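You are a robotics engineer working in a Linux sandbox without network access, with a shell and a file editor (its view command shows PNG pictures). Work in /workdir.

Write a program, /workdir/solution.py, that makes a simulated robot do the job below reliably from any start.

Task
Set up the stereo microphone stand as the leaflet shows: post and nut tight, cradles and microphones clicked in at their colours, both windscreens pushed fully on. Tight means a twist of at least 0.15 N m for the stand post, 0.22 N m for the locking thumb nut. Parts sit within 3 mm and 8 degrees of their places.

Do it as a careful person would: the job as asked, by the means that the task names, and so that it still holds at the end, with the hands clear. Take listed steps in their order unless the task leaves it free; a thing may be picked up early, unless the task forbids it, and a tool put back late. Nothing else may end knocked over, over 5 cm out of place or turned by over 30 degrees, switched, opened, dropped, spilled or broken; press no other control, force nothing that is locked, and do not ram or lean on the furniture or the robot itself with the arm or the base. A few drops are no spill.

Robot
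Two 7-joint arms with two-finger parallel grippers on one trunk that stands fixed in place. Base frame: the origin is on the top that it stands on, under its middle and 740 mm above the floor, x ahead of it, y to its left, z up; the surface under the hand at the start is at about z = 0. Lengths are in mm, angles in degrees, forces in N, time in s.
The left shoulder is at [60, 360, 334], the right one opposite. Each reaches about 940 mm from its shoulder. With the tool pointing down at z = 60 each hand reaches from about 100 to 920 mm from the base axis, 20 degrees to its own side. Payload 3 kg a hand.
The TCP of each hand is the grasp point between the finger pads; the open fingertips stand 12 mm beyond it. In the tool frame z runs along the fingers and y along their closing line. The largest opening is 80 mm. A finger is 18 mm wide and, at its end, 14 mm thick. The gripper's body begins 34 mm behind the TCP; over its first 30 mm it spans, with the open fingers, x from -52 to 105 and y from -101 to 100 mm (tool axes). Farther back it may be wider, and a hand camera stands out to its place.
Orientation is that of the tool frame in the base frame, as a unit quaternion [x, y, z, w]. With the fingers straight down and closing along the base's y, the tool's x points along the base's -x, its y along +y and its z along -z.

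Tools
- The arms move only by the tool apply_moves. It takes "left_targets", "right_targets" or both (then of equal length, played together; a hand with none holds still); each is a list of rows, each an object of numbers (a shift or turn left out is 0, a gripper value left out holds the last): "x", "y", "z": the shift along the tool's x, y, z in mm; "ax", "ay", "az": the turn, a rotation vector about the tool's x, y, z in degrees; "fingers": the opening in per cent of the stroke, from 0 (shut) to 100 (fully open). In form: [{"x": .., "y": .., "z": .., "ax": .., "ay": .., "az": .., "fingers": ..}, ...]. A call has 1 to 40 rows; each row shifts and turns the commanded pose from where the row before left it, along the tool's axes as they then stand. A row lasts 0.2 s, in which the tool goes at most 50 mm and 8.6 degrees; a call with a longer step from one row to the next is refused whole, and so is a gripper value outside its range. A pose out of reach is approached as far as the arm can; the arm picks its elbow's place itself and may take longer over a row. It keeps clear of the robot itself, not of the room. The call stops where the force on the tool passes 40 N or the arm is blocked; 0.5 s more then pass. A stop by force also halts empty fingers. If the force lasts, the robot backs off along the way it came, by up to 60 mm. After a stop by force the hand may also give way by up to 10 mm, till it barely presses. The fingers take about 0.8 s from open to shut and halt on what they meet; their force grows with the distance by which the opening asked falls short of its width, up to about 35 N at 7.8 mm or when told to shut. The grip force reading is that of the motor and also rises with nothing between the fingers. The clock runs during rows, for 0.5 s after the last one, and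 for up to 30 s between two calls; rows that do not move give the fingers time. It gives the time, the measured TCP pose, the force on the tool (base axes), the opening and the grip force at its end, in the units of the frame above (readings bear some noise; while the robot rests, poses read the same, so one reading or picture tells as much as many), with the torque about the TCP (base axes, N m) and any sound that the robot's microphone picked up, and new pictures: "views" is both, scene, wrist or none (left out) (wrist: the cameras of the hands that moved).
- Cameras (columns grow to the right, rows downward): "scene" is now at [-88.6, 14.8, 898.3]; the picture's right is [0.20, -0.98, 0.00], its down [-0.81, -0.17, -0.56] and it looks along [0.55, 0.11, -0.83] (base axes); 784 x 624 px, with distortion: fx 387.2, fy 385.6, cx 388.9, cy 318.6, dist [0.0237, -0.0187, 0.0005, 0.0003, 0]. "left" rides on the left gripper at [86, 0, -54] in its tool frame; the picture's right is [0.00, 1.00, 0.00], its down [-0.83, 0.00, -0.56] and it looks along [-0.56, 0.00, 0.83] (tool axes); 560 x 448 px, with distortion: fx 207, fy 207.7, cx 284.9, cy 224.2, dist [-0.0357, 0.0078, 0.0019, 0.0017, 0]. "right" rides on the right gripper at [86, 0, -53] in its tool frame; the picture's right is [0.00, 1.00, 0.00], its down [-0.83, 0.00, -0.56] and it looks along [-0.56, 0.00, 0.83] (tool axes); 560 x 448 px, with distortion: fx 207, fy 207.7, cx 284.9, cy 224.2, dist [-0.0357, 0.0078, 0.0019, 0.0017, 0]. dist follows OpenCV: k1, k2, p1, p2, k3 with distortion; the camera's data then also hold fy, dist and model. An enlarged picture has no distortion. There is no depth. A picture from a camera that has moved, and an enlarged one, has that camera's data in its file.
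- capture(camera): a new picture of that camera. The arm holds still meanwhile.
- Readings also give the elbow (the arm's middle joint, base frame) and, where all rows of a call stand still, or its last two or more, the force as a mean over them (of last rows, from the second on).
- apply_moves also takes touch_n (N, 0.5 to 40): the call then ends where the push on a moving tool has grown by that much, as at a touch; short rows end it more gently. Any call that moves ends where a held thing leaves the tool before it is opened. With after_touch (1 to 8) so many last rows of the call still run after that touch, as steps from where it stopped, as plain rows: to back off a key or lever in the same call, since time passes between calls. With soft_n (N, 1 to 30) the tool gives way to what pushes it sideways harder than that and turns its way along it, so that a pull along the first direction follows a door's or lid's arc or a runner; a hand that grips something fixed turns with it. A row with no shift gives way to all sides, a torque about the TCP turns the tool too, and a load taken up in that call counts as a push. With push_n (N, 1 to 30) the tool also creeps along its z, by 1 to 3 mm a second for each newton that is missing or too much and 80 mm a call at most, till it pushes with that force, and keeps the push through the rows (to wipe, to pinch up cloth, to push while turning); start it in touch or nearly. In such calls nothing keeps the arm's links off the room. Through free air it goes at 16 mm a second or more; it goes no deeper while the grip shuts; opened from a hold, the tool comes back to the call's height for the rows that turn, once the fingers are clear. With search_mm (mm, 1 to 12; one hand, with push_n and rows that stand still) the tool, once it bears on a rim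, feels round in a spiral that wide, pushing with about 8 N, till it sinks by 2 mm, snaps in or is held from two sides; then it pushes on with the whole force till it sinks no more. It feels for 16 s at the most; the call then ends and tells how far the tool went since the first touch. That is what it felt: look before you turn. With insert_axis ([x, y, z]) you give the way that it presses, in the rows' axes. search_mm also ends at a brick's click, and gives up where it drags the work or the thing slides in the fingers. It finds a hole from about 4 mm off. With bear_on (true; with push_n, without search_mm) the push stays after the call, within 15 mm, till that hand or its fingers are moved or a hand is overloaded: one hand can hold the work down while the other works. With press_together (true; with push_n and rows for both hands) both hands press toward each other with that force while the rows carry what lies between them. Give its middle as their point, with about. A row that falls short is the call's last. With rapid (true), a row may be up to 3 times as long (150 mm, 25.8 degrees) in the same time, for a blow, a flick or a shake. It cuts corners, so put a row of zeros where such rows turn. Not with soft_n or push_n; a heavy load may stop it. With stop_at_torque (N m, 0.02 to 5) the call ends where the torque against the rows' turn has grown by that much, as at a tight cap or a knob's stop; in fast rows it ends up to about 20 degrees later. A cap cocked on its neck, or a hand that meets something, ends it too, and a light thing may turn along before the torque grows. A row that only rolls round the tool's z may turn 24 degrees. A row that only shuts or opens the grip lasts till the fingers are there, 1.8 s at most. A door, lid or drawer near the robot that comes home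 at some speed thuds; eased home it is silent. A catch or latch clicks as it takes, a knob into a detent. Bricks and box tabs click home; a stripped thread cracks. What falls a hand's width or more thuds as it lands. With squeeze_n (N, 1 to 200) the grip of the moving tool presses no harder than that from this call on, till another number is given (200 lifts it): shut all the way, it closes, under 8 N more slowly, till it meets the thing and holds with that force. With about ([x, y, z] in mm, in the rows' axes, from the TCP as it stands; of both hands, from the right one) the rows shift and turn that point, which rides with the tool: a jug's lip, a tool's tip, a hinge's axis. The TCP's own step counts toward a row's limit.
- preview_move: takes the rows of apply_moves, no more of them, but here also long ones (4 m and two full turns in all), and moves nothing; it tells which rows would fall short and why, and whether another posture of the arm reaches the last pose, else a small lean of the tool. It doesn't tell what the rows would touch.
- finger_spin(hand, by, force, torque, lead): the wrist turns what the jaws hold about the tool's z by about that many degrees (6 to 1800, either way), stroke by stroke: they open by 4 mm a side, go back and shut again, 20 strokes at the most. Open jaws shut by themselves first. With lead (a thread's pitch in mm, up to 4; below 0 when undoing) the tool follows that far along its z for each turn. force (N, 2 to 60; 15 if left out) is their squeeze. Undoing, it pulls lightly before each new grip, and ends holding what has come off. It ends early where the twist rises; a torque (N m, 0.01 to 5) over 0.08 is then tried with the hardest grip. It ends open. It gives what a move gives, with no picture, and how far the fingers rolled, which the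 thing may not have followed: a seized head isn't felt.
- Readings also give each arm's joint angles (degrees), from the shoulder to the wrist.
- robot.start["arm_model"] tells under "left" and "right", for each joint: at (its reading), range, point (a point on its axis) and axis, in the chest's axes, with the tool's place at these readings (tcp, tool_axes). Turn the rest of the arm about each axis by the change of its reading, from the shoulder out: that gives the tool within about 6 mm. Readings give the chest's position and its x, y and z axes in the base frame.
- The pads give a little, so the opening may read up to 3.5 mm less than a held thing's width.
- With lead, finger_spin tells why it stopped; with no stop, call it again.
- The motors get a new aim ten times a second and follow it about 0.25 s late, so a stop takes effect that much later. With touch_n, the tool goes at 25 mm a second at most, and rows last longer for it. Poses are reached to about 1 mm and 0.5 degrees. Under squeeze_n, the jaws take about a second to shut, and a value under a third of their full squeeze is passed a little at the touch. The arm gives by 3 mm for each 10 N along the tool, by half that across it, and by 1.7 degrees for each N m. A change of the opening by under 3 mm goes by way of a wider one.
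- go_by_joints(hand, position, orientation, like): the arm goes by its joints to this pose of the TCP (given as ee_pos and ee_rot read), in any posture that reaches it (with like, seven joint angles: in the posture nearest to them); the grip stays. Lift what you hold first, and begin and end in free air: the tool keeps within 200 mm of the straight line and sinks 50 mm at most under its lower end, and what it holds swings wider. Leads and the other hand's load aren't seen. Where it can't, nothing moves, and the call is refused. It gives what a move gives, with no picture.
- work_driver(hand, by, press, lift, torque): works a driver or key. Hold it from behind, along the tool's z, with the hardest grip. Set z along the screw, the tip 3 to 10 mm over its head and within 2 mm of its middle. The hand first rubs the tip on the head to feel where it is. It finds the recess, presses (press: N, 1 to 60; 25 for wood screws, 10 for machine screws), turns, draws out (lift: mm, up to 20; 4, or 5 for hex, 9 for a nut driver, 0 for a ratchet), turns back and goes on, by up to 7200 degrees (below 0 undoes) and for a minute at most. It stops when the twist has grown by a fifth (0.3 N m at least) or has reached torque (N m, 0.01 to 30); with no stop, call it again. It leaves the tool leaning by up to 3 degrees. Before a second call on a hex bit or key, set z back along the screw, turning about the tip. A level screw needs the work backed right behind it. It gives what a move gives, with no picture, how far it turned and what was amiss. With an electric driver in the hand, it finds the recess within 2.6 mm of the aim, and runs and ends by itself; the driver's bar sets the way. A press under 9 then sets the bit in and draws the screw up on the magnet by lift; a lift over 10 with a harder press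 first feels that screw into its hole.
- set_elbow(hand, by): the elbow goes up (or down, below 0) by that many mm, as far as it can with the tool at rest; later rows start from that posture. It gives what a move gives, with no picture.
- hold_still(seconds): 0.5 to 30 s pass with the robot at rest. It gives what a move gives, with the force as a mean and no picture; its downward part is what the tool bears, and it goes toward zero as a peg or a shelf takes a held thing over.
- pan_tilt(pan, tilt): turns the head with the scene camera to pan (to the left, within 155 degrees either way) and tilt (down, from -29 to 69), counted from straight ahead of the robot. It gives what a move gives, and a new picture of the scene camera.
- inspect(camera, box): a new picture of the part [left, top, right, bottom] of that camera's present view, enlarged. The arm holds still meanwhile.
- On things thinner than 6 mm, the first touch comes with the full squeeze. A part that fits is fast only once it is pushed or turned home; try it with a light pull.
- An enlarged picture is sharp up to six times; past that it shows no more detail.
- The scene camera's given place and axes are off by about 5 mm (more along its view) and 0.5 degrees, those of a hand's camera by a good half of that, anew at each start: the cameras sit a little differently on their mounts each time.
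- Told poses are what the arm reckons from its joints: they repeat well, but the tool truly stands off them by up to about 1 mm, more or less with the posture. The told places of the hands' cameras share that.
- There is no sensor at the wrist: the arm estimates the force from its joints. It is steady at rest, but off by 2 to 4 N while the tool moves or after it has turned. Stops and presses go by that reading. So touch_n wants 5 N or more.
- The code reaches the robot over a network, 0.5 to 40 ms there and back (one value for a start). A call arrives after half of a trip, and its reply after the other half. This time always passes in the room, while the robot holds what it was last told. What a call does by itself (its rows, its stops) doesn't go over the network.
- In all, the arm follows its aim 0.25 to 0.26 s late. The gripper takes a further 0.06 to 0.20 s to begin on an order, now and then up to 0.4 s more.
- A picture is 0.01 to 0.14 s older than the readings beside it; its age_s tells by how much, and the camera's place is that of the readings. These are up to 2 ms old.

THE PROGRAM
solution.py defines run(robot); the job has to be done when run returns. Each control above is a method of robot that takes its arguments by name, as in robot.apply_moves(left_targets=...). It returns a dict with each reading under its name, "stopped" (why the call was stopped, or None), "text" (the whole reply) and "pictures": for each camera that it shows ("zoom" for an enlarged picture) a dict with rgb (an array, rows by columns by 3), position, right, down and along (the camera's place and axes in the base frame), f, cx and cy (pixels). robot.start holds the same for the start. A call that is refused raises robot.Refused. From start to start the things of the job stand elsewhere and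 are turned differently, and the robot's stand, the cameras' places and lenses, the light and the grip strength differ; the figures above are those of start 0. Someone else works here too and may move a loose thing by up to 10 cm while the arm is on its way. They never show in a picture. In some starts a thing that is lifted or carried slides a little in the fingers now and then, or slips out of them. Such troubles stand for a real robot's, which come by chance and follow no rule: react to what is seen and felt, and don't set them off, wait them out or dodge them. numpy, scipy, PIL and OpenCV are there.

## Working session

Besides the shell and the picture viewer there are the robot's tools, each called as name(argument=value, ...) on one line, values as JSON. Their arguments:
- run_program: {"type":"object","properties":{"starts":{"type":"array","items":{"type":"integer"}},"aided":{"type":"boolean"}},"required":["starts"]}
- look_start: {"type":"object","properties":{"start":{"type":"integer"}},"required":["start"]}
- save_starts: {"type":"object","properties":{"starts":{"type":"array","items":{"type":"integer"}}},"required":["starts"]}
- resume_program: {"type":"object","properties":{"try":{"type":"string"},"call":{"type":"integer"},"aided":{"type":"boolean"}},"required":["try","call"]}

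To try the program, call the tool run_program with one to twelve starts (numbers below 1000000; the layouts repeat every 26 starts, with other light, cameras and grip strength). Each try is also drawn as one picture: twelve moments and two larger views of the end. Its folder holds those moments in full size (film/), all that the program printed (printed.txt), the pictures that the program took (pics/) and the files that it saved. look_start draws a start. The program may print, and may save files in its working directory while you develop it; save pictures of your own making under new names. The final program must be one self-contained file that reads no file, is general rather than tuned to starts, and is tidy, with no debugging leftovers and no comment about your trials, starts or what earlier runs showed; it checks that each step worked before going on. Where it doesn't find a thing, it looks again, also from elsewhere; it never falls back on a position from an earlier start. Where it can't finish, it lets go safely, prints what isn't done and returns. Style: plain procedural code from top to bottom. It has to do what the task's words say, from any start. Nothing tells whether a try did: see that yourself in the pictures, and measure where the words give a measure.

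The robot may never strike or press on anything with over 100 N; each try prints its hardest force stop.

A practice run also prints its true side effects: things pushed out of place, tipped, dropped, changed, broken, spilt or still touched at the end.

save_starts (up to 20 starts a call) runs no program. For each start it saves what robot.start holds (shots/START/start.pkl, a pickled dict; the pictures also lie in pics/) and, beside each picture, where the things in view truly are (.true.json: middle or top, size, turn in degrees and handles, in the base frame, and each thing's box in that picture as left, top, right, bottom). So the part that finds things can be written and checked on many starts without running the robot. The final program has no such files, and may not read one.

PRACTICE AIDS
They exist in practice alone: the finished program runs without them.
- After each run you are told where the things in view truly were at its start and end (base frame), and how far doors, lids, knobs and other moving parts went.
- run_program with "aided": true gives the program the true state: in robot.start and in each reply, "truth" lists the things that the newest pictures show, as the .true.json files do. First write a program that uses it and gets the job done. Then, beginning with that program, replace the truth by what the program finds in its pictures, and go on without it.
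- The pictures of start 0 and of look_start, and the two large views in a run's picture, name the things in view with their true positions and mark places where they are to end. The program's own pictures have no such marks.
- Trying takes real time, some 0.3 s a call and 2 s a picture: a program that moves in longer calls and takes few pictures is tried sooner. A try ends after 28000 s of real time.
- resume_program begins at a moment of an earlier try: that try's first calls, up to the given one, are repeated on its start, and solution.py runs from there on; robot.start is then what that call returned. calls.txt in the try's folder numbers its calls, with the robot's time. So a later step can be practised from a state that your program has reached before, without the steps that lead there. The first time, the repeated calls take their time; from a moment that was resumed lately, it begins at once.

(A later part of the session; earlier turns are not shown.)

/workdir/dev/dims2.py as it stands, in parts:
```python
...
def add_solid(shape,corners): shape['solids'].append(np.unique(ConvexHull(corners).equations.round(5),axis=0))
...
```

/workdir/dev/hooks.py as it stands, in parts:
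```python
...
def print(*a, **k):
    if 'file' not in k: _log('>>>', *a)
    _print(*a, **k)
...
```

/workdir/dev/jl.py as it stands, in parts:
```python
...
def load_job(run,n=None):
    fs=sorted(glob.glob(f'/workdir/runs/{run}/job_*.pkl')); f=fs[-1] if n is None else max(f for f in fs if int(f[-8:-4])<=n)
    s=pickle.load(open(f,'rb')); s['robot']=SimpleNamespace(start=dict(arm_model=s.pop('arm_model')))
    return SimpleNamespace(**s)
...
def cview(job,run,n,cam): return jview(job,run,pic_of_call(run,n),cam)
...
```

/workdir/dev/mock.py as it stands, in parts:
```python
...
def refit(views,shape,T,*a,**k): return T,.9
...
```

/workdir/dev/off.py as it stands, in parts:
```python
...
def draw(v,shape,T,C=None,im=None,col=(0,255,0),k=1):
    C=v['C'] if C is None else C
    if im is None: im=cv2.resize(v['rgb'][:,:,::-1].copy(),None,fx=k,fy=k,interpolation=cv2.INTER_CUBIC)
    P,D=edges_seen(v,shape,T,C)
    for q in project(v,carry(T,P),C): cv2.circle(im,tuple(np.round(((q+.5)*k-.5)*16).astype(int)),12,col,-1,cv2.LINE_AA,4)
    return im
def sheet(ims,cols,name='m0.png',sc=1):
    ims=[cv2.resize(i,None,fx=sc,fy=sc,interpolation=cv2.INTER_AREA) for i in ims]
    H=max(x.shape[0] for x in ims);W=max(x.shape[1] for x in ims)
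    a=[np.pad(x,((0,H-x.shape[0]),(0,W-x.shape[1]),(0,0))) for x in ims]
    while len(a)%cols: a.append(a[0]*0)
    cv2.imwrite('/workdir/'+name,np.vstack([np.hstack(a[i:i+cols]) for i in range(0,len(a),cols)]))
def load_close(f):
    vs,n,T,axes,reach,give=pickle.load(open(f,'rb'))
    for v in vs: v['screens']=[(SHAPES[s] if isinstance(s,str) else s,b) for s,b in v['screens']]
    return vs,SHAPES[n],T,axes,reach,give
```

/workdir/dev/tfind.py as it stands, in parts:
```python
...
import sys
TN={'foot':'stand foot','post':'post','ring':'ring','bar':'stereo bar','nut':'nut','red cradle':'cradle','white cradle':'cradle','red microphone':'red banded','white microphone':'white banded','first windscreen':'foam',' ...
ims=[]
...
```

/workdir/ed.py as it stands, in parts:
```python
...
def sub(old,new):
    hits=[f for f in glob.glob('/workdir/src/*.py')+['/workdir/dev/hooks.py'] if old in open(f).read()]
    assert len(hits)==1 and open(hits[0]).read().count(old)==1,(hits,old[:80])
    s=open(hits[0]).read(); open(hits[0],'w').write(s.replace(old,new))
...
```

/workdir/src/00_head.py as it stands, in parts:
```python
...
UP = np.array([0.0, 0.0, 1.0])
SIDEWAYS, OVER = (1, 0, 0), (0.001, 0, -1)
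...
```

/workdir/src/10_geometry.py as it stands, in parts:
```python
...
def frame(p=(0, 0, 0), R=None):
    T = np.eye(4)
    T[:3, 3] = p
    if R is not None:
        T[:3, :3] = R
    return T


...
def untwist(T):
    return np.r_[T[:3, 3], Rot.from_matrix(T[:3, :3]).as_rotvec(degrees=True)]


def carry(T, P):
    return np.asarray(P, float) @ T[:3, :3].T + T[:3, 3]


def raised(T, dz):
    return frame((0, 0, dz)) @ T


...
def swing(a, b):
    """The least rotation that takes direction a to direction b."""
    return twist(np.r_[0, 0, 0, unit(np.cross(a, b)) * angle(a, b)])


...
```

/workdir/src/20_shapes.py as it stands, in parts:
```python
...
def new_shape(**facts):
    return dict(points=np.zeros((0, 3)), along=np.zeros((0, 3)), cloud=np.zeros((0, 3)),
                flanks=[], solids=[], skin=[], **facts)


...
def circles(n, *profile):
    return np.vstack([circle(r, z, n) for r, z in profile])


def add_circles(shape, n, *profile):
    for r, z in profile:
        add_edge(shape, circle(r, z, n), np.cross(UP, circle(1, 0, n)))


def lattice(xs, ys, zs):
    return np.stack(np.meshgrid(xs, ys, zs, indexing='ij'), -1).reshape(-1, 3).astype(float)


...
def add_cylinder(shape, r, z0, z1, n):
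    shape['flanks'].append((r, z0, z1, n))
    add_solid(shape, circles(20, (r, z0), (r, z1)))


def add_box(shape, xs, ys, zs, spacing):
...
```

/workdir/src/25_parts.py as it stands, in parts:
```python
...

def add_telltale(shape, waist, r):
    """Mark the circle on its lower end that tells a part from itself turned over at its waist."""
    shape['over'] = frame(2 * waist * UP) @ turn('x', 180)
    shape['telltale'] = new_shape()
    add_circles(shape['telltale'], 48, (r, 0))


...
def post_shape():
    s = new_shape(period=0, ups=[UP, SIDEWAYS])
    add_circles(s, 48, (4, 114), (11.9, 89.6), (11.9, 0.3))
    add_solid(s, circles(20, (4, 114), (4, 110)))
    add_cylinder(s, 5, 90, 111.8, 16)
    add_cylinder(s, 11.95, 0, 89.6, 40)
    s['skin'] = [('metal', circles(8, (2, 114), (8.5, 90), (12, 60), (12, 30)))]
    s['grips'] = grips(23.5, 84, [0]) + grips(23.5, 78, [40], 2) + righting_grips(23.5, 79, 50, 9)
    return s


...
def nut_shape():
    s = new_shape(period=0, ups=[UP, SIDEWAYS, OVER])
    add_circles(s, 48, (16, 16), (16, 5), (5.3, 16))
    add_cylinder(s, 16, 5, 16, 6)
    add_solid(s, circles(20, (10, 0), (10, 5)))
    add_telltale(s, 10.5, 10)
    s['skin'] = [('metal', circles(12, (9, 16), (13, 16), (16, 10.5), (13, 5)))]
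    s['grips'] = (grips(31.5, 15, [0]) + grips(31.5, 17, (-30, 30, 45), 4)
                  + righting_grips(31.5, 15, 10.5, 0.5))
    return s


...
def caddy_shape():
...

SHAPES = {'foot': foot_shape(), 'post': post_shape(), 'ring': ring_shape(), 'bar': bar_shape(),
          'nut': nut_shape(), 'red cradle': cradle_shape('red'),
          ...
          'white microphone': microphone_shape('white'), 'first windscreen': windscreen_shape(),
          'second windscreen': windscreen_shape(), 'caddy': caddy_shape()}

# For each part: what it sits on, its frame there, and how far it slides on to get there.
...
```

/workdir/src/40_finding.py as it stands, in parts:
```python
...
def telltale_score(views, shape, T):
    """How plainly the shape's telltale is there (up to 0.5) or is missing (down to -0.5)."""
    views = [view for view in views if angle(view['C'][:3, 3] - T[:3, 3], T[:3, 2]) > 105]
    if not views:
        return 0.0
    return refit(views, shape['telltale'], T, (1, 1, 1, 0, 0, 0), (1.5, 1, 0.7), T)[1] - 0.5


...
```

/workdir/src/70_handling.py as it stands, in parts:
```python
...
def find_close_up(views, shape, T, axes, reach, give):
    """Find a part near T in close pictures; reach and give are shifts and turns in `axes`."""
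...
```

View /workdir/m0.png

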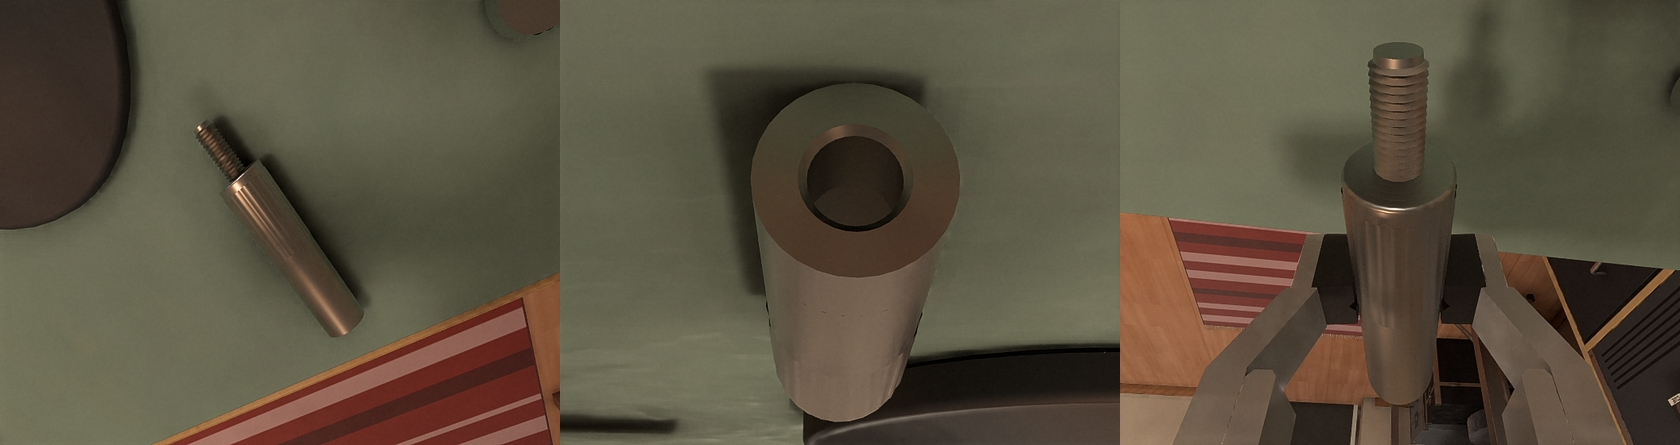

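```bash
cd /workdir; cat > dev/t1.py <<'E'
exec(open('/workdir/dev/jl.py').read())
def ps(r1,r2,zk=58):
    s = new_shape(period=0, ups=[UP, SIDEWAYS])
    add_circles(s, 48, (4, 114), (r2, 89.6), (r1, 0.1),(6.2,0))
    add_solid(s, circles(20, (4, 114), (4, 110)))
    add_cylinder(s, 5, 90, 111.8, 16)
    add_cylinder(s, r1, 0, zk, 24)
    add_cylinder(s, r2, zk, 89.6, 16)
    return s
run='030_start83'; job=load_job(run,159)
sets=[([cview(job,run,157,'left'),cview(job,run,159,'left')],frame((636.5,97.5,20))@swing(UP,(-0.99,-0.17,0))),
      ([cview(job,run,94,'right'),cview(job,run,96,'right')],frame((426,-209,25))@swing(UP,(0.27,0.96,0)))]
for r in ('029_start61','029_start65'):
    job=load_job(r,60); L=[l for l in open(f'runs/{r}/log.txt') if 'plan post' in l][:2]
    ns=[int(l[1:].split()[0]) for l in L]; p=np.array(L[1].split('[')[2].split(']')[0].split(),float)
    sets.append(([cview(job,r,n,'right') for n in ns],frame(p-84*UP)))
for vs,T in sets:
    T,m=refit(vs,ps(11,11.8),T,(5,5,4,3,3,5),(4,3,2,1.5,1,.7)); print(T[:3,3],T[:3,2],m)
    for z0,z1 in ((2,25),(25,50),(62,75),(75,88)):
        out=[]
        for r in np.arange(10.4,12.5,0.2):
            s=new_shape(); s['flanks'].append((r,z0,z1,30))
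            out.append(np.mean([refit([v],s,T,(.3,.3,.01,0,0,0),(0.3,),T)[1] for v in vs]))
        print('  ',z0,z1,np.array(out).round(1))
print(np.arange(10.4,12.5,0.2))
E
python3 dev/t1.py; grep -h -A3 "plan post" runs/029_*/log.txt | grep closed | cut -c1-30 | paste - - - - - -
```

```text
[636.06  98.21  20.84] [-0.99 -0.17 -0.01] 0.44424716
   2 25 [0.2 0.4 0.5 0.6 0.8 0.6 0.7 0.5 0.4 0.4 0.1]
   25 50 [0.4 0.4 0.5 0.5 0.7 0.8 0.6 0.6 0.5 0.6 0.5]
   62 75 [0.2 0.2 0.3 0.3 0.1 0.1 0.4 0.4 0.3 0.3 0.3]
   75 88 [0.1 0.1 0.2 0.3 0.3 0.2 0.5 0.5 0.4 0.2 0.2]
[ 426.12 -209.74   26.09] [ 0.29  0.96 -0.02] 0.6903669
   2 25 [0.1 0.5 0.4 0.6 0.9 0.8 0.8 0.4 0.5 0.5 0.2]
   25 50 [0.2 0.4 0.4 0.6 0.8 0.9 0.9 0.4 0.4 0.5 0.3]
   62 75 [0.2 0.1 0.1 0.2 0.2 0.5 0.8 0.8 0.7 0.6 0.3]
   75 88 [0.1 0.1 0.2 0.4 0.4 0.7 0.7 0.6 0.4 0.4 0.1]
[ 398.52 -143.86   13.58] [0.02 0.01 1.  ] 0.69983876
   2 25 [0.1 0.3 0.4 0.5 0.7 0.6 0.3 0.1 0.2 0.3 0.4]
   25 50 [0.  0.2 0.3 0.6 0.9 0.9 0.5 0.2 0.3 0.1 0.1]
   62 75 [0.5 0.3 0.4 0.3 0.4 0.4 0.9 0.9 0.5 0.3 0.2]
   75 88 [0.6 0.8 0.7 0.5 0.2 0.5 1.  1.  0.7 0.4 0. ]
[441.56 -90.59  13.57] [0.02 0.01 1.  ] 0.70844
   2 25 [0.1 0.4 0.5 0.7 0.7 0.7 0.3 0.2 0.2 0.3 0.3]
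   25 50 [0.2 0.3 0.3 0.6 0.9 0.8 0.5 0.5 0.3 0.2 0.2]
   62 75 [0.3 0.3 0.4 0.4 0.5 0.7 1.  1.  0.5 0.4 0.1]
   75 88 [0.7 0.8 0.8 0.6 0.5 0.5 1.  1.  0.7 0.4 0.1]
[10.4 10.6 10.8 11.  11.2 11.4 11.6 11.8 12.  12.2 12.4]
[49 122s]   closed 22.3 [ 0.26	[51 128s]   closed 22.6 [ 0.24	[49 122s]   closed 22.4 [-0.11	[50 126s]   closed 22.4 [ 0.03	[50 126s]   closed 22.6 [ 0.22	[49 121s]   closed 22.7 [ 0.06
[53 126s]   closed 22.6 [-0.14	[52 128s]   closed 22.5 [ 0.22	[52 127s]   closed 22.6 [ 0.13	[71 167s]   closed 22.3 [ 0.03	[49 123s]   closed 22.6 [ 0.01	[50 124s]   closed 22.4 [-0.28
[53 126s]   closed 22.7 [-0.07					
```

```bash
cd /workdir; grep -c "leant" runs/0[23]*/log.txt | grep -v ":0"; grep -h "leant" runs/02[89]*/log.txt runs/030*/log.txt | cut -c1-120 | head -20; awk '$4=="l" && $1>=397 && $1<=421' runs/030_start80/trace.txt | cut -c1-170
```

```text
runs/026_start0/log.txt:1
runs/028_start56/log.txt:4
runs/030_start77/log.txt:7
runs/030_start80/log.txt:3
[798 1266s]   ! apply_moves ['the left forearm leant on something, up to 14 N']
[799 1268s]   ! apply_moves ['the left forearm leant on something, up to 23 N']
[800 1269s]   ! apply_moves ['the left forearm leant on something, up to 29 N']
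[801 1270s]   ! apply_moves ['the left forearm leant on something, up to 23 N']
[819 1300s]   ! apply_moves ['the right forearm leant on something, up to 5 N']
[820 1301s]   ! apply_moves ['the right forearm leant on something, up to 8 N']
[821 1302s]   ! apply_moves ['the right forearm leant on something, up to 6 N']
[822 1303s]   ! apply_moves ['the right forearm leant on something, up to 6 N']
[823 1304s]   ! apply_moves ['the right forearm leant on something, up to 7 N']
[824 1305s]   ! apply_moves ['the right forearm leant on something, up to 11 N']
[825 1306s]   ! apply_moves ['the right forearm leant on something, up to 7 N']
[415 1125s]   ! apply_moves ['the left upper arm leant on something, up to 7 N']
[417 1126s]   ! apply_moves ['the left upper arm leant on something, up to 5 N']
[419 1129s]   ! apply_moves ['the left upper arm leant on something, up to 10 N']
397 895.0 apply_ l [450.3 440.  377.5] yaw 11.7 lean 0.1 F [-0.2 -0.1  0.1] w 51.9 0.1 j [-11. -28.  -1. 140.  -0.  68.   0.] e [-15. 346. 652.]
398 898.0 apply_ l [427.2  46.5 211.6] yaw -37.0 lean 0.1 F [ 0.4 -0.1  0.8] w 51.9 0.0 j [ 15.  -1.  25. 139.   1.  42.   3.] e [118. 308. 651.]
400 899.5 apply_ l [461.8  91.1 212.3] yaw -37.4 lean 0.2 F [0.1 0.5 1. ] w 51.9 0.0 j [ 12.  -1.  22. 139.   1.  42.  -4.] e [124. 315. 651.]
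402 900.4 apply_ l [443.6  68.8 201.8] yaw -37.4 lean 0.0 F [1.7 0.7 1.6] w 51.9 0.0 j [ 14.   0.  24. 140.  -0.  40.  -0.] e [127. 310. 650.]
403 902.7 apply_ l [444.8  68.8 160.3] yaw -36.8 lean 0.1 F [-1.1 -0.3  0.7] w 51.9 0.1 j [ 14.   6.  23. 141.  -4.  34.   3.] e [158. 303. 640.]
404 903.6 apply_ l [443.7  68.8 156.4] yaw -36.8 lean 0.1 F [-0.7 -0.5  0.4] w 51.9 0.0 j [ 14.   6.  23. 141.  -4.  33.   3.] e [160. 302. 640.]
405 904.6 apply_ l [444.7  68.8 156.4] yaw -37.4 lean 0.1 F [-0.5 -0.6  0.2] w 51.9 0.0 j [ 14.   6.  23. 141.  -4.  33.   3.] e [161. 302. 639.]
406 905.5 apply_ l [444.6  68.8 156.4] yaw -37.4 lean 0.1 F [-0.6 -0.8  0.1] w 51.9 0.1 j [ 14.   6.  23. 141.  -4.  33.   3.] e [161. 302. 639.]
407 906.4 apply_ l [444.1  69.6 157.6] yaw -36.9 lean 0.1 F [-0.8 -0.3 -1.4] w 51.9 0.0 j [ 14.   6.  23. 141.  -4.  33.   3.] e [159. 303. 640.]
408 907.3 apply_ l [444.   69.4 156.4] yaw -36.9 lean 0.1 F [-1.   0.3 -0.8] w 51.9 0.0 j [ 14.   6.  23. 141.  -4.  33.   3.] e [160. 302. 640.]
409 908.8 apply_ l [444.1  69.4 156.6] yaw -36.9 lean 0.0 F [-2.4  0.3  0.4] w 30.8 42.0 j [ 14.   6.  23. 141.  -4.  33.   3.] e [160. 302. 640.]
410 972.7 finger l [443.4  68.8 157.2] yaw 138.3 lean 0.4 F [ 1.3 -1.1 -0.5] w 71.3 0.0 j [ -26.   13.   61.  140.  -20.   35. -170.] e [188. 341. 634.]
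411 1036.8 finger l [443.8  70.3 156.4] yaw 98.3 lean 0.7 F [ 0.2 -2.1 -0.1] w 72.2 0.1 j [ -27.   13.   63.  140.  -22.   35. -209.] e [191. 345. 633.]
412 1110.7 finger l [443.5  69.2 156.8] yaw 98.2 lean 1.0 F [-0.2 -1.3 -0.5] w 72.2 0.0 j [ -28.   13.   63.  141.  -22.   34. -208.] e [191. 346. 633.]
413 1112.0 apply_ l [443.2  69.2 204.2] yaw 98.2 lean 1.0 F [-0.4 -2.  -0.5] w 72.2 0.0 j [ -54.   14.   91.  140.  -22.   42. -208.] e [171. 373. 641.]
414 1120.6 apply_ l [469.   73.2 204.3] yaw 65.4 lean 0.1 F [-4.9  0.  -1. ] w 72.2 0.1 j [-15.   4.  50. 136.  -5.  42. 104.] e [149. 318. 646.]
415 1125.0 apply_ l [471.5  73.5 204.8] yaw 97.9 lean 0.2 F [-4.7  0.3 -1.9] w 72.2 0.1 j [114.  16. -79. 135.  22.  44. 117.] e [ 94. 235. 634.]
417 1126.5 apply_ l [416.2  66.4 203. ] yaw 98.3 lean 0.0 F [-3.8  0.4 -1.4] w 72.2 0.1 j [136.  24. -96. 142.  34.  46. 113.] e [ 29. 216. 626.]
419 1129.4 apply_ l [450.4 440.8 329.7] yaw 11.4 lean 0.2 F [-3.4 -2.2 -1.5] w 72.2 0.1 j [ 127.   33. -142.  145.   22.   64.  -19.] e [ 29. 235. 634.]
420 1134.6 go_by_ l [450.3 439.9 330.1] yaw 11.4 lean 0.2 F [-2.1 -0.8  0.2] w 72.2 0.1 j [-10. -26.  -1. 145.  -0.  60.   0.] e [ -4. 350. 654.]
421 1135.9 apply_ l [450.4 439.9 330.1] yaw 11.4 lean 0.2 F [-2.1 -0.6 -0.4] w 80.1 0.0 j [-10. -26.  -1. 145.  -0.  60.   0.] e [ -4. 350. 654.]
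```

```bash
cd /workdir; awk '$1>=812 && $1<=828' runs/030_start77/trace.txt | cut -c1-170; awk -F'[][ ]' '$2>=795 && $2<=830' runs/030_start77/log.txt | grep -v leant | cut -c1-170; grep "close bar" runs/030_start77/log.txt | tail -1;  grep -h "finger " runs/029_*/trace.txt | awk -F'[][]' '{split($1,b," "); n=split($6,a," "); printf "%s%s ", b[4], a[7]} END{print ""}'
```

```text
812 1289.4 apply_ r [ 528.1 -236.5   38.9] yaw -14.8 lean 53.2 F [ 0.2  0.1 -0.1] w 35.1 43.9 j [-1. 47.  9. 98. 12. 86. 17.] e [ 346. -351.  492.]
813 1290.8 apply_ r [ 528.2 -235.9  104.4] yaw -14.8 lean 53.2 F [-1.   1.1  0.1] w 35.1 43.8 j [ -1.  39.  10. 100.  13.  91.  18.] e [ 322. -352.  529.]
815 1292.1 apply_ r [ 528.2 -235.8  179.5] yaw -14.8 lean 53.1 F [-1.4 -0.2  0.8] w 35.1 44.0 j [ -2.  31.  10. 100.  14.  98.  19.] e [ 294. -354.  562.]
816 1295.9 apply_ r [458.6 -29.8 178.6] yaw -50.1 lean 24.8 F [-0.9  1.6 -0.2] w 35.1 43.8 j [ 65.  11. -20. 131. -30.  46. 118.] e [ 143. -249.  630.]
817 1297.2 apply_ r [459.2 -29.8  53.8] yaw -50.2 lean 25.3 F [1.4 1.4 1.9] w 35.1 43.8 j [ 75.  31. -30. 130. -22.  28. 118.] e [ 156. -155.  570.]
818 1298.4 apply_ r [457.9 -30.6  51. ] yaw -50.3 lean 25.1 F [0.5 1.6 1.1] w 35.1 43.8 j [ 78.  32. -32. 130. -19.  28. 116.] e [ 151. -149.  566.]
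819 1299.5 apply_ r [458.  -29.9  48.4] yaw -50.3 lean 25.1 F [0.8 1.8 1.8] w 35.1 43.9 j [ 81.  33. -35. 130. -14.  27. 113.] e [ 143. -141.  561.]
820 1300.7 apply_ r [457.3 -29.8  45.6] yaw -50.5 lean 25.0 F [-1.5  2.4  0. ] w 35.1 43.8 j [ 83.  34. -37. 130. -11.  26. 111.] e [ 137. -135.  557.]
821 1301.8 apply_ r [457.9 -29.5  42.7] yaw -50.5 lean 25.0 F [0.1 0.6 0.8] w 35.1 43.6 j [ 85.  36. -38. 130.  -8.  26. 109.] e [ 132. -128.  552.]
822 1302.9 apply_ r [457.9 -29.6  40.1] yaw -50.5 lean 25.0 F [-1.1 -0.5  1.9] w 35.1 44.0 j [ 88.  38. -40. 130.  -3.  25. 106.] e [ 123. -120.  546.]
823 1304.1 apply_ r [457.5 -29.3  38.1] yaw -50.5 lean 25.0 F [ 1.2 -0.7  0.9] w 35.1 44.2 j [ 90.  39. -42. 130.   1.  25. 103.] e [ 116. -113.  541.]
824 1305.2 apply_ r [457.9 -29.4  35.2] yaw -50.5 lean 25.0 F [ 0.3  1.5 -1. ] w 35.1 43.5 j [ 89.  39. -41. 130.   1.  25. 103.] e [ 117. -112.  539.]
825 1306.3 apply_ r [456.8 -29.5  32.2] yaw -50.5 lean 25.1 F [ 0.4  1.7 -0.2] w 35.1 44.0 j [ 89.  40. -41. 130.   2.  25. 103.] e [ 118. -111.  537.]
826 1307.7 apply_ r [457.6 -29.6  32.3] yaw -50.5 lean 25.1 F [0.3 1.2 0.9] w 47.1 0.1 j [ 89.  40. -41. 130.   2.  25. 103.] e [ 118. -111.  537.]
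827 1309.0 apply_ r [444.9 -14.3  75.7] yaw -50.5 lean 25.1 F [1.  3.  1.3] w 47.1 0.0 j [ 95.  34. -46. 131.  -1.  30. 105.] e [  99. -131.  564.]
828 1310.2 apply_ r [444.3 -13.2 187.3] yaw -50.3 lean 24.9 F [0.5 2.4 0.7] w 47.1 0.1 j [107.  18. -60. 131. -13.  44. 108.] e [  87. -206.  621.]
[796 1266s] ===== second windscreen real 3432
[800 1266s]   TRUE wind[525,-236,38]/130/180
[800 1266s]   afresh second windscreen [ 522.5 -235.2   58. ] z[ 0.  0. -1.] xb-0.0 [0.9, 0.63, 0.38, 0.37, 0.36] 8.1s
[802 1276s]   near second windscreen 0.93 [ 524.4 -235.4   62.2] z[-0.01  0.   -1.  ] xb-0.0 moved [ 1.6 -0.3  4.2]
[802 1276s]   plan second windscreen right 37.0 [ 528.  -236.4   39.1] z[-0.77  0.2  -0.61] xb164.8 (56, 36) 0.1s
[804 1279s]   plan second windscreen right 37.1 [ 528.  -236.4   39.2] z[-0.77  0.21 -0.6 ] xb165.6 (56, 36) 0.1s
[812 1289s]   closed 35.1 [-0.61 -0.11  0.19 -0.04  0.1  -0.05] [0.2, 0.1, -0.1]
[814 1291s]   close second windscreen 1 0.76 [ 524.6 -235.4  127.9] z[-0.01  0.01 -1.  ] xb0.1 d [ 0.1 -0.2 -0.2 -0.  -0.3 -0.2] 0.2s
[825 1306s]   feed 20 -1 -> -1.9 [458.  -29.8  33.7] z[ 0.27 -0.32 -0.91] xb129.8 [0.4, 1.7, -0.2]
[830 1314s]   near second windscreen 0.44 [432.1 -11.7  44. ] z[ 0.69 -0.67 -0.25] xb2.8 moved [-7.7  1.3 10. ]
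[830 1314s]   afresh second windscreen [437.2  -9.4  28.9] z[ 0.65 -0.76 -0.01] xb-48.2 [0.78, 0.39, 0.37, 0.35, 0.34] 1.9s
[830 1314s]   plan second windscreen right 2.9 [454.2 -29.1  31.9] z[-0.    0.01 -1.  ] xb-49.4 (56, 36) 0.1s
[600 1004s]   close bar 2 0.70 [645.4 -20.6 137.6] z[-0.  0.  1.] xb-2.3 d [-0.2  0.6 -0.7 -0.   0.   0.9] 0.4s
r-4. r-15. r-12. l-156. l-122. l-123. l22. r2. r-49. r-33. l-161. l-138. l-141. r-3. r-12. r-9. l-161. l-130. l-132. r49. r1. r-64. r-64. l-162. l-128. l-129. l15. r5. r-59. r-58. l-153. l-131. l-133. l26. r8. r-59. r-56. l-159. l-124. l-129. l14. r2. r-63. r-45. l-176. l-17. l-22. r-5. r-18. r-14. l-152. l-136. l-138. l32. r-7. r-69. r-49. r8. r-56. r-52. l-142. l-120. l-125. r3. r-47. r-46. l-154. l-119. l-141. l-146. l24. r4. r-48. r-33. l-172. l-19. l-22. l10. 
```

```bash
cd /workdir; cp -r src bak/src_030; cat ed.py; cat > /tmp/e1.py <<'E'
from ed import *
sub('''    add_circles(s, 48, (4, 114), (11.9, 89.6), (11.9, 0.3))''','''    add_circles(s, 48, (4, 114), (11.7, 89.7), (11.25, 0))''')
sub('''    add_cylinder(s, 11.95, 0, 89.6, 40)
''','''    add_cylinder(s, 11.7, 58, 89.7, 14)
    add_cylinder(s, 11.25, 0, 58, 26)
''')
sub('''def add_telltale(shape, waist, r):
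    """Mark the circle on its lower end that tells a part from itself turned over at its waist."""''','''def add_telltale(shape, waist, *radii):
    """Mark the circles on its lower end that tell a part from itself turned over at its waist."""''')
sub('''add_circles(shape['telltale'], 48, (r, 0))''','''add_circles(shape['telltale'], 48, *[(r, 0) for r in radii])''')
sub('''    add_solid(s, circles(20, (10, 0), (10, 5)))
    add_telltale(s, 10.5, 10)''','''    add_solid(s, circles(20, (7.5, 0), (7.5, 5)))
    add_telltale(s, 10.5, 6.15, 7.5)''')
sub('''SHAPES = {''','''def rest_shape():
    s = new_shape(period=180, ups=[UP])
    add_box(s, (-44, 44), (-7, 7), (0, 4), 5)
    for end in (-1, 1):
        add_box(s, (end * 44, end * 56), (-25, 25), (0, 12), 3)
    s['skin'] = [('wood', lattice((-50, 50), (-20, 20), 12))]
    return s


SHAPES = {''')
sub("""'caddy': caddy_shape()}
""","""'caddy': caddy_shape(), 'bar rest': rest_shape()}
HOLDERS = {'caddy', 'bar rest'}
""")
E
PYTHONPATH=/workdir python3 /tmp/e1.py; cat > dev/t1.py <<'E'
exec(open('/workdir/dev/jl.py').read())
ims=[]
for run,n in (('030_start75',141),('030_start81',396)):
    job=load_job(run,n); v=cview(job,run,n,'left')
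    T,m=refit([v],SHAPES['bar rest'],raised(job.bar_rest,-12),(4,4,.2,0,0,1),(6,5,4,3,2,1)); print(m,T[:3,3],job.bar_rest[:3,3])
    ims.append(draw(v,SHAPES['bar rest'],T,k=1.5))
sheet(ims,2)
old=new_shape(); add_circles(old, 48, (4, 114), (11.9, 89.6), (11.9, 0.3)); add_solid(old, circles(20, (4, 114), (4, 110))); add_cylinder(old, 5, 90, 111.8, 16); add_cylinder(old, 11.95, 0, 89.6, 40)
R=[]
for f in sorted(glob.glob('runs/029_*/fit_*close_post.jpg')):
    vs,sh,T,axes,reach,give=load_close(f.replace('fit_','close_').replace('_close_post.jpg','.pkl'))
    if sh is not SHAPES['post']: continue
    A,a=find_close_up(vs,sh,T,axes,reach,give)
    for v in vs: v['screens']=[(old if s is sh else s,b) for s,b in v['screens']]
    B,b=find_close_up(vs,old,T,axes,reach,give)
    R.append(np.r_[len(vs),a,b,carry(A,UP*100)-carry(B,UP*100),norm((A-B)[:2,3]),A[2,3]])
R=np.array(R)
for k in (1,2): print(k,(R[:,0]==k).sum(),R[R[:,0]==k].mean(0),R[R[:,0]==k].std(0))
# nut telltale on upright nuts
for r in sorted(glob.glob('runs/029_*'))+['runs/030_start80','runs/030_start82']:
    r=r[5:]
    L=[l for l in open(f'runs/{r}/log.txt') if 'plan nut' in l and 'None' not in l]; L=L[:2] if r[:3]=='029' else L[-2:]
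    ns=[int(l[1:].split()[0]) for l in L]; p=np.array(L[1].split('[')[2].split(']')[0].split(),float); job=load_job(r,ns[0]); h=L[0].split()[4]
    vs=[cview(job,r,n,h) for n in ns]; sh=SHAPES['nut']; out=[]
    for V in (vs[:1],vs):
        T,m=refit(V,sh,frame(np.r_[p[:2],9 if r[:3]=='029' else 4]),(5,5,4,3,3,5),(3,2,1.5,1,.7)); O,o=refit(V,sh,T@sh['over'],(5,5,4,3,3,5),(3,2,1.5,1,.7))
        out+=[m,o,telltale_score(V,sh,O)]
    print(r,np.array(out))
E
python3 dev/t1.py
```

```text
import glob
def sub(old,new):
    hits=[f for f in glob.glob('/workdir/src/*.py')+['/workdir/dev/hooks.py'] if old in open(f).read()]
    assert len(hits)==1 and open(hits[0]).read().count(old)==1,(hits,old[:80])
    s=open(hits[0]).read(); open(hits[0],'w').write(s.replace(old,new))
def fn(name,new):
    import re
    for f in glob.glob('/workdir/src/*.py'):
        s=open(f).read(); m=re.search(r'^def '+name+r'\(.*?(?=\n\n\n|\n*\Z)',s,re.S|re.M)
        if m:
            open(f,'w').write(s[:m.start()]+new.strip('\n')+s[m.end():] if new else s[:m.start()]+s[m.end()+3:]); return
    raise Exception(name)
0.44200578 [450.49 300.59   8.95] [450.29 301.19  20.97]
0.7318327 [404.88 245.99   8.98] [402.56 243.88  20.97]
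1 12 [ 1.    0.77  0.81 -1.58 -1.54  1.46  1.46 75.09] [0.   0.04 0.05 1.05 1.2  1.27 0.56 0.7 ]
2 51 [ 2.    0.7   0.66  0.   -0.01  0.04  0.11 40.12] [0.   0.11 0.12 0.1  0.08 0.13 0.07 1.06]
029_start61 [ 0.85  0.85 -0.31  0.84  0.8  -0.39]
029_start62 [ 0.91  0.85 -0.34  0.6   0.26 -0.4 ]
029_start63 [ 0.91  0.88 -0.33  0.74  0.54 -0.43]
029_start64 [ 0.86  0.85 -0.3   0.73  0.82 -0.33]
029_start65 [ 0.88  0.85 -0.29  0.78  0.77 -0.33]
029_start66 [ 0.95  0.92 -0.28  0.9   0.89 -0.32]
029_start67 [ 0.97  0.95 -0.32  0.39  0.42 -0.4 ]
029_start68 [ 0.95  0.92 -0.29  0.88  0.83 -0.39]
029_start69 [ 0.91  0.81 -0.31  0.86  0.79 -0.39]
029_start70 [ 0.92  0.87 -0.35  0.88  0.84 -0.42]
029_start71 [ 0.96  0.93 -0.24  0.79  0.79 -0.37]
029_start72 [ 0.94  0.91 -0.31  0.95  0.92 -0.4 ]
030_start80 [0.68 0.91 0.28 0.63 0.85 0.23]
030_start82 [0.59 0.75 0.28 0.53 0.59 0.13]
```

View /workdir/m0.png

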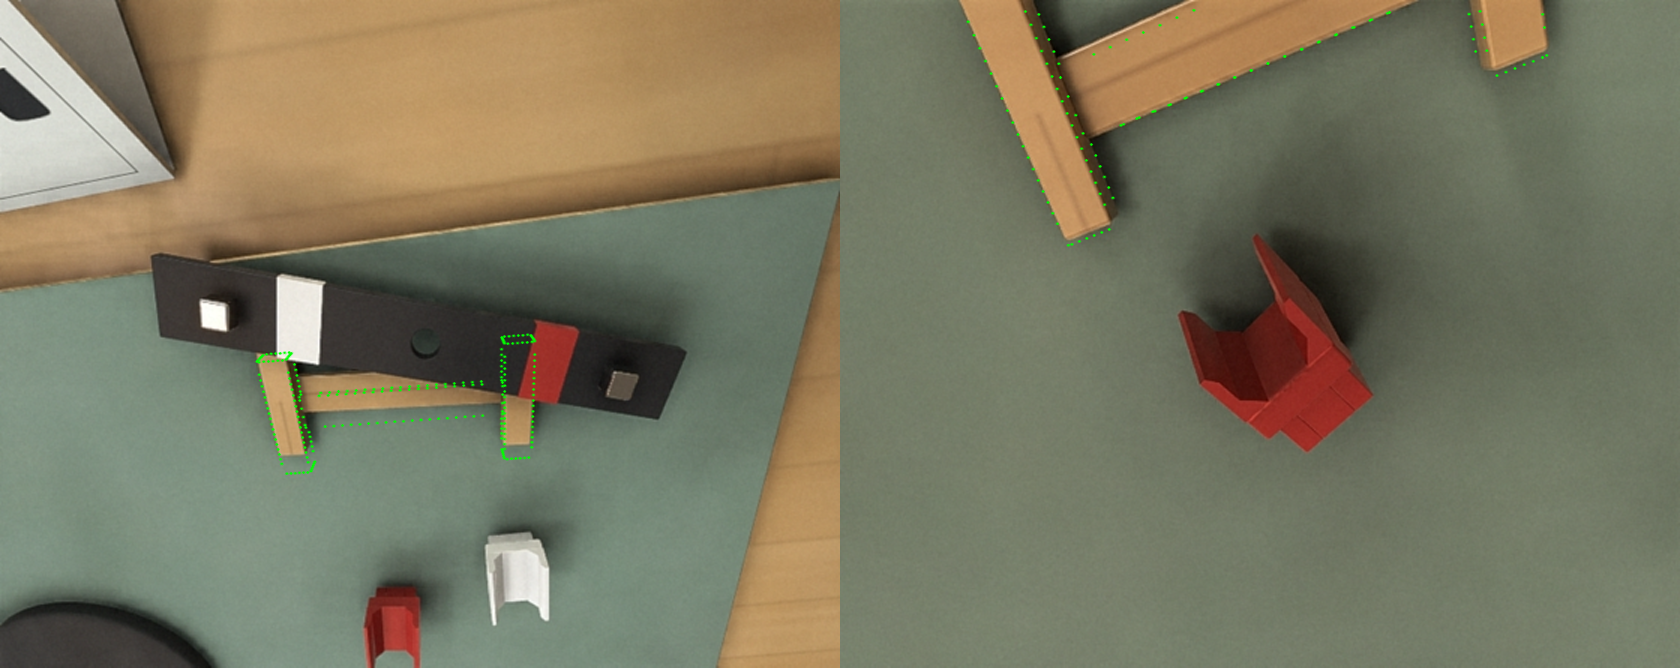

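```bash
cd /workdir; cat > dev/t1.py <<'E'
exec(open('/workdir/dev/jl.py').read())
def ps(r1,r2,r3,zt=89.7,zk=58):
    s = new_shape(period=0, ups=[UP, SIDEWAYS])
    add_circles(s, 48, (4, 114), (r3, zt), (r1, 0.1))
    add_solid(s, circles(20, (4, 114), (4, 110)))
    add_cylinder(s, 5, 90, 111.8, 16)
    add_cylinder(s, r2, zk, zt, 14)
    add_cylinder(s, r1, 0, zk, 26)
    return s
data=[]
for f in sorted(glob.glob('runs/02[89]_*/fit_*close_post.jpg')):
    try: d=load_close(f.replace('fit_','close_').replace('_close_post.jpg','.pkl'))
    except Exception: continue
    if d[1] is SHAPES['post'] and len(d[0])==1: data.append(d)
ims=[]
for m in ((11.95,11.95,11.9,89.6),(11.25,11.7,11.7),(11.5,11.7,11.7),(11.5,11.9,11.9),(11.5,12,11.5,90),(11.5,11.8,11.5,90),(11.4,11.75,11.5,90)):
    s=ps(*m); R=[]
    for i,(vs,sh,T,axes,reach,give) in enumerate(data):
        vs=[dict(v,screens=[(a,b) for a,b in v['screens'] if a is not sh]) for v in vs]
        A,a=find_close_up(vs,s,T,axes,reach,give)
        R.append(np.r_[a,untwist(inv(axes)@A@inv(T)@axes)[[0,1,2,4]],carry(inv(axes),A[:3,3])-carry(inv(axes),T[:3,3])])
        if i==13 and len(ims)<2: ims.append(draw(vs[0],s,A,k=1.6))
    R=np.array(R); print(m,len(R),R.mean(0),R.std(0))
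sheet(ims,2)
E
python3 dev/t1.py
```

```text
(11.95, 11.95, 11.9, 89.6) 20 [ 0.77 -1.37 -0.06  1.35  0.84 -0.15 -0.05  1.34] [0.04 1.04 0.32 0.66 0.6  0.48 0.28 0.64]
(11.25, 11.7, 11.7) 20 [ 0.76  0.82 -0.03 -0.22  0.49  1.54  0.14 -0.23] [0.05 0.91 0.3  0.86 0.34 0.66 0.32 0.86]
(11.5, 11.7, 11.7) 20 [ 0.83  0.04 -0.03  0.28  0.64  0.97  0.06  0.27] [0.04 0.82 0.32 0.45 0.38 0.57 0.34 0.45]
(11.5, 11.9, 11.9) 20 [ 0.81 -0.11 -0.03  0.41  0.69  0.91  0.08  0.41] [0.04 0.61 0.31 0.47 0.27 0.54 0.34 0.47]
(11.5, 12, 11.5, 90) 20 [ 0.84  0.14 -0.03  0.53  0.46  0.82  0.08  0.53] [0.04 0.46 0.32 0.65 0.37 0.49 0.34 0.65]
(11.5, 11.8, 11.5, 90) 20 [ 0.85  0.39 -0.03  0.4   0.33  0.88  0.07  0.39] [0.04 0.43 0.32 0.65 0.33 0.51 0.34 0.65]
(11.4, 11.75, 11.5, 90) 20 [ 0.82  0.73 -0.03  0.11  0.31  1.18  0.08  0.11] [0.04 0.49 0.31 0.63 0.33 0.55 0.34 0.63]
```

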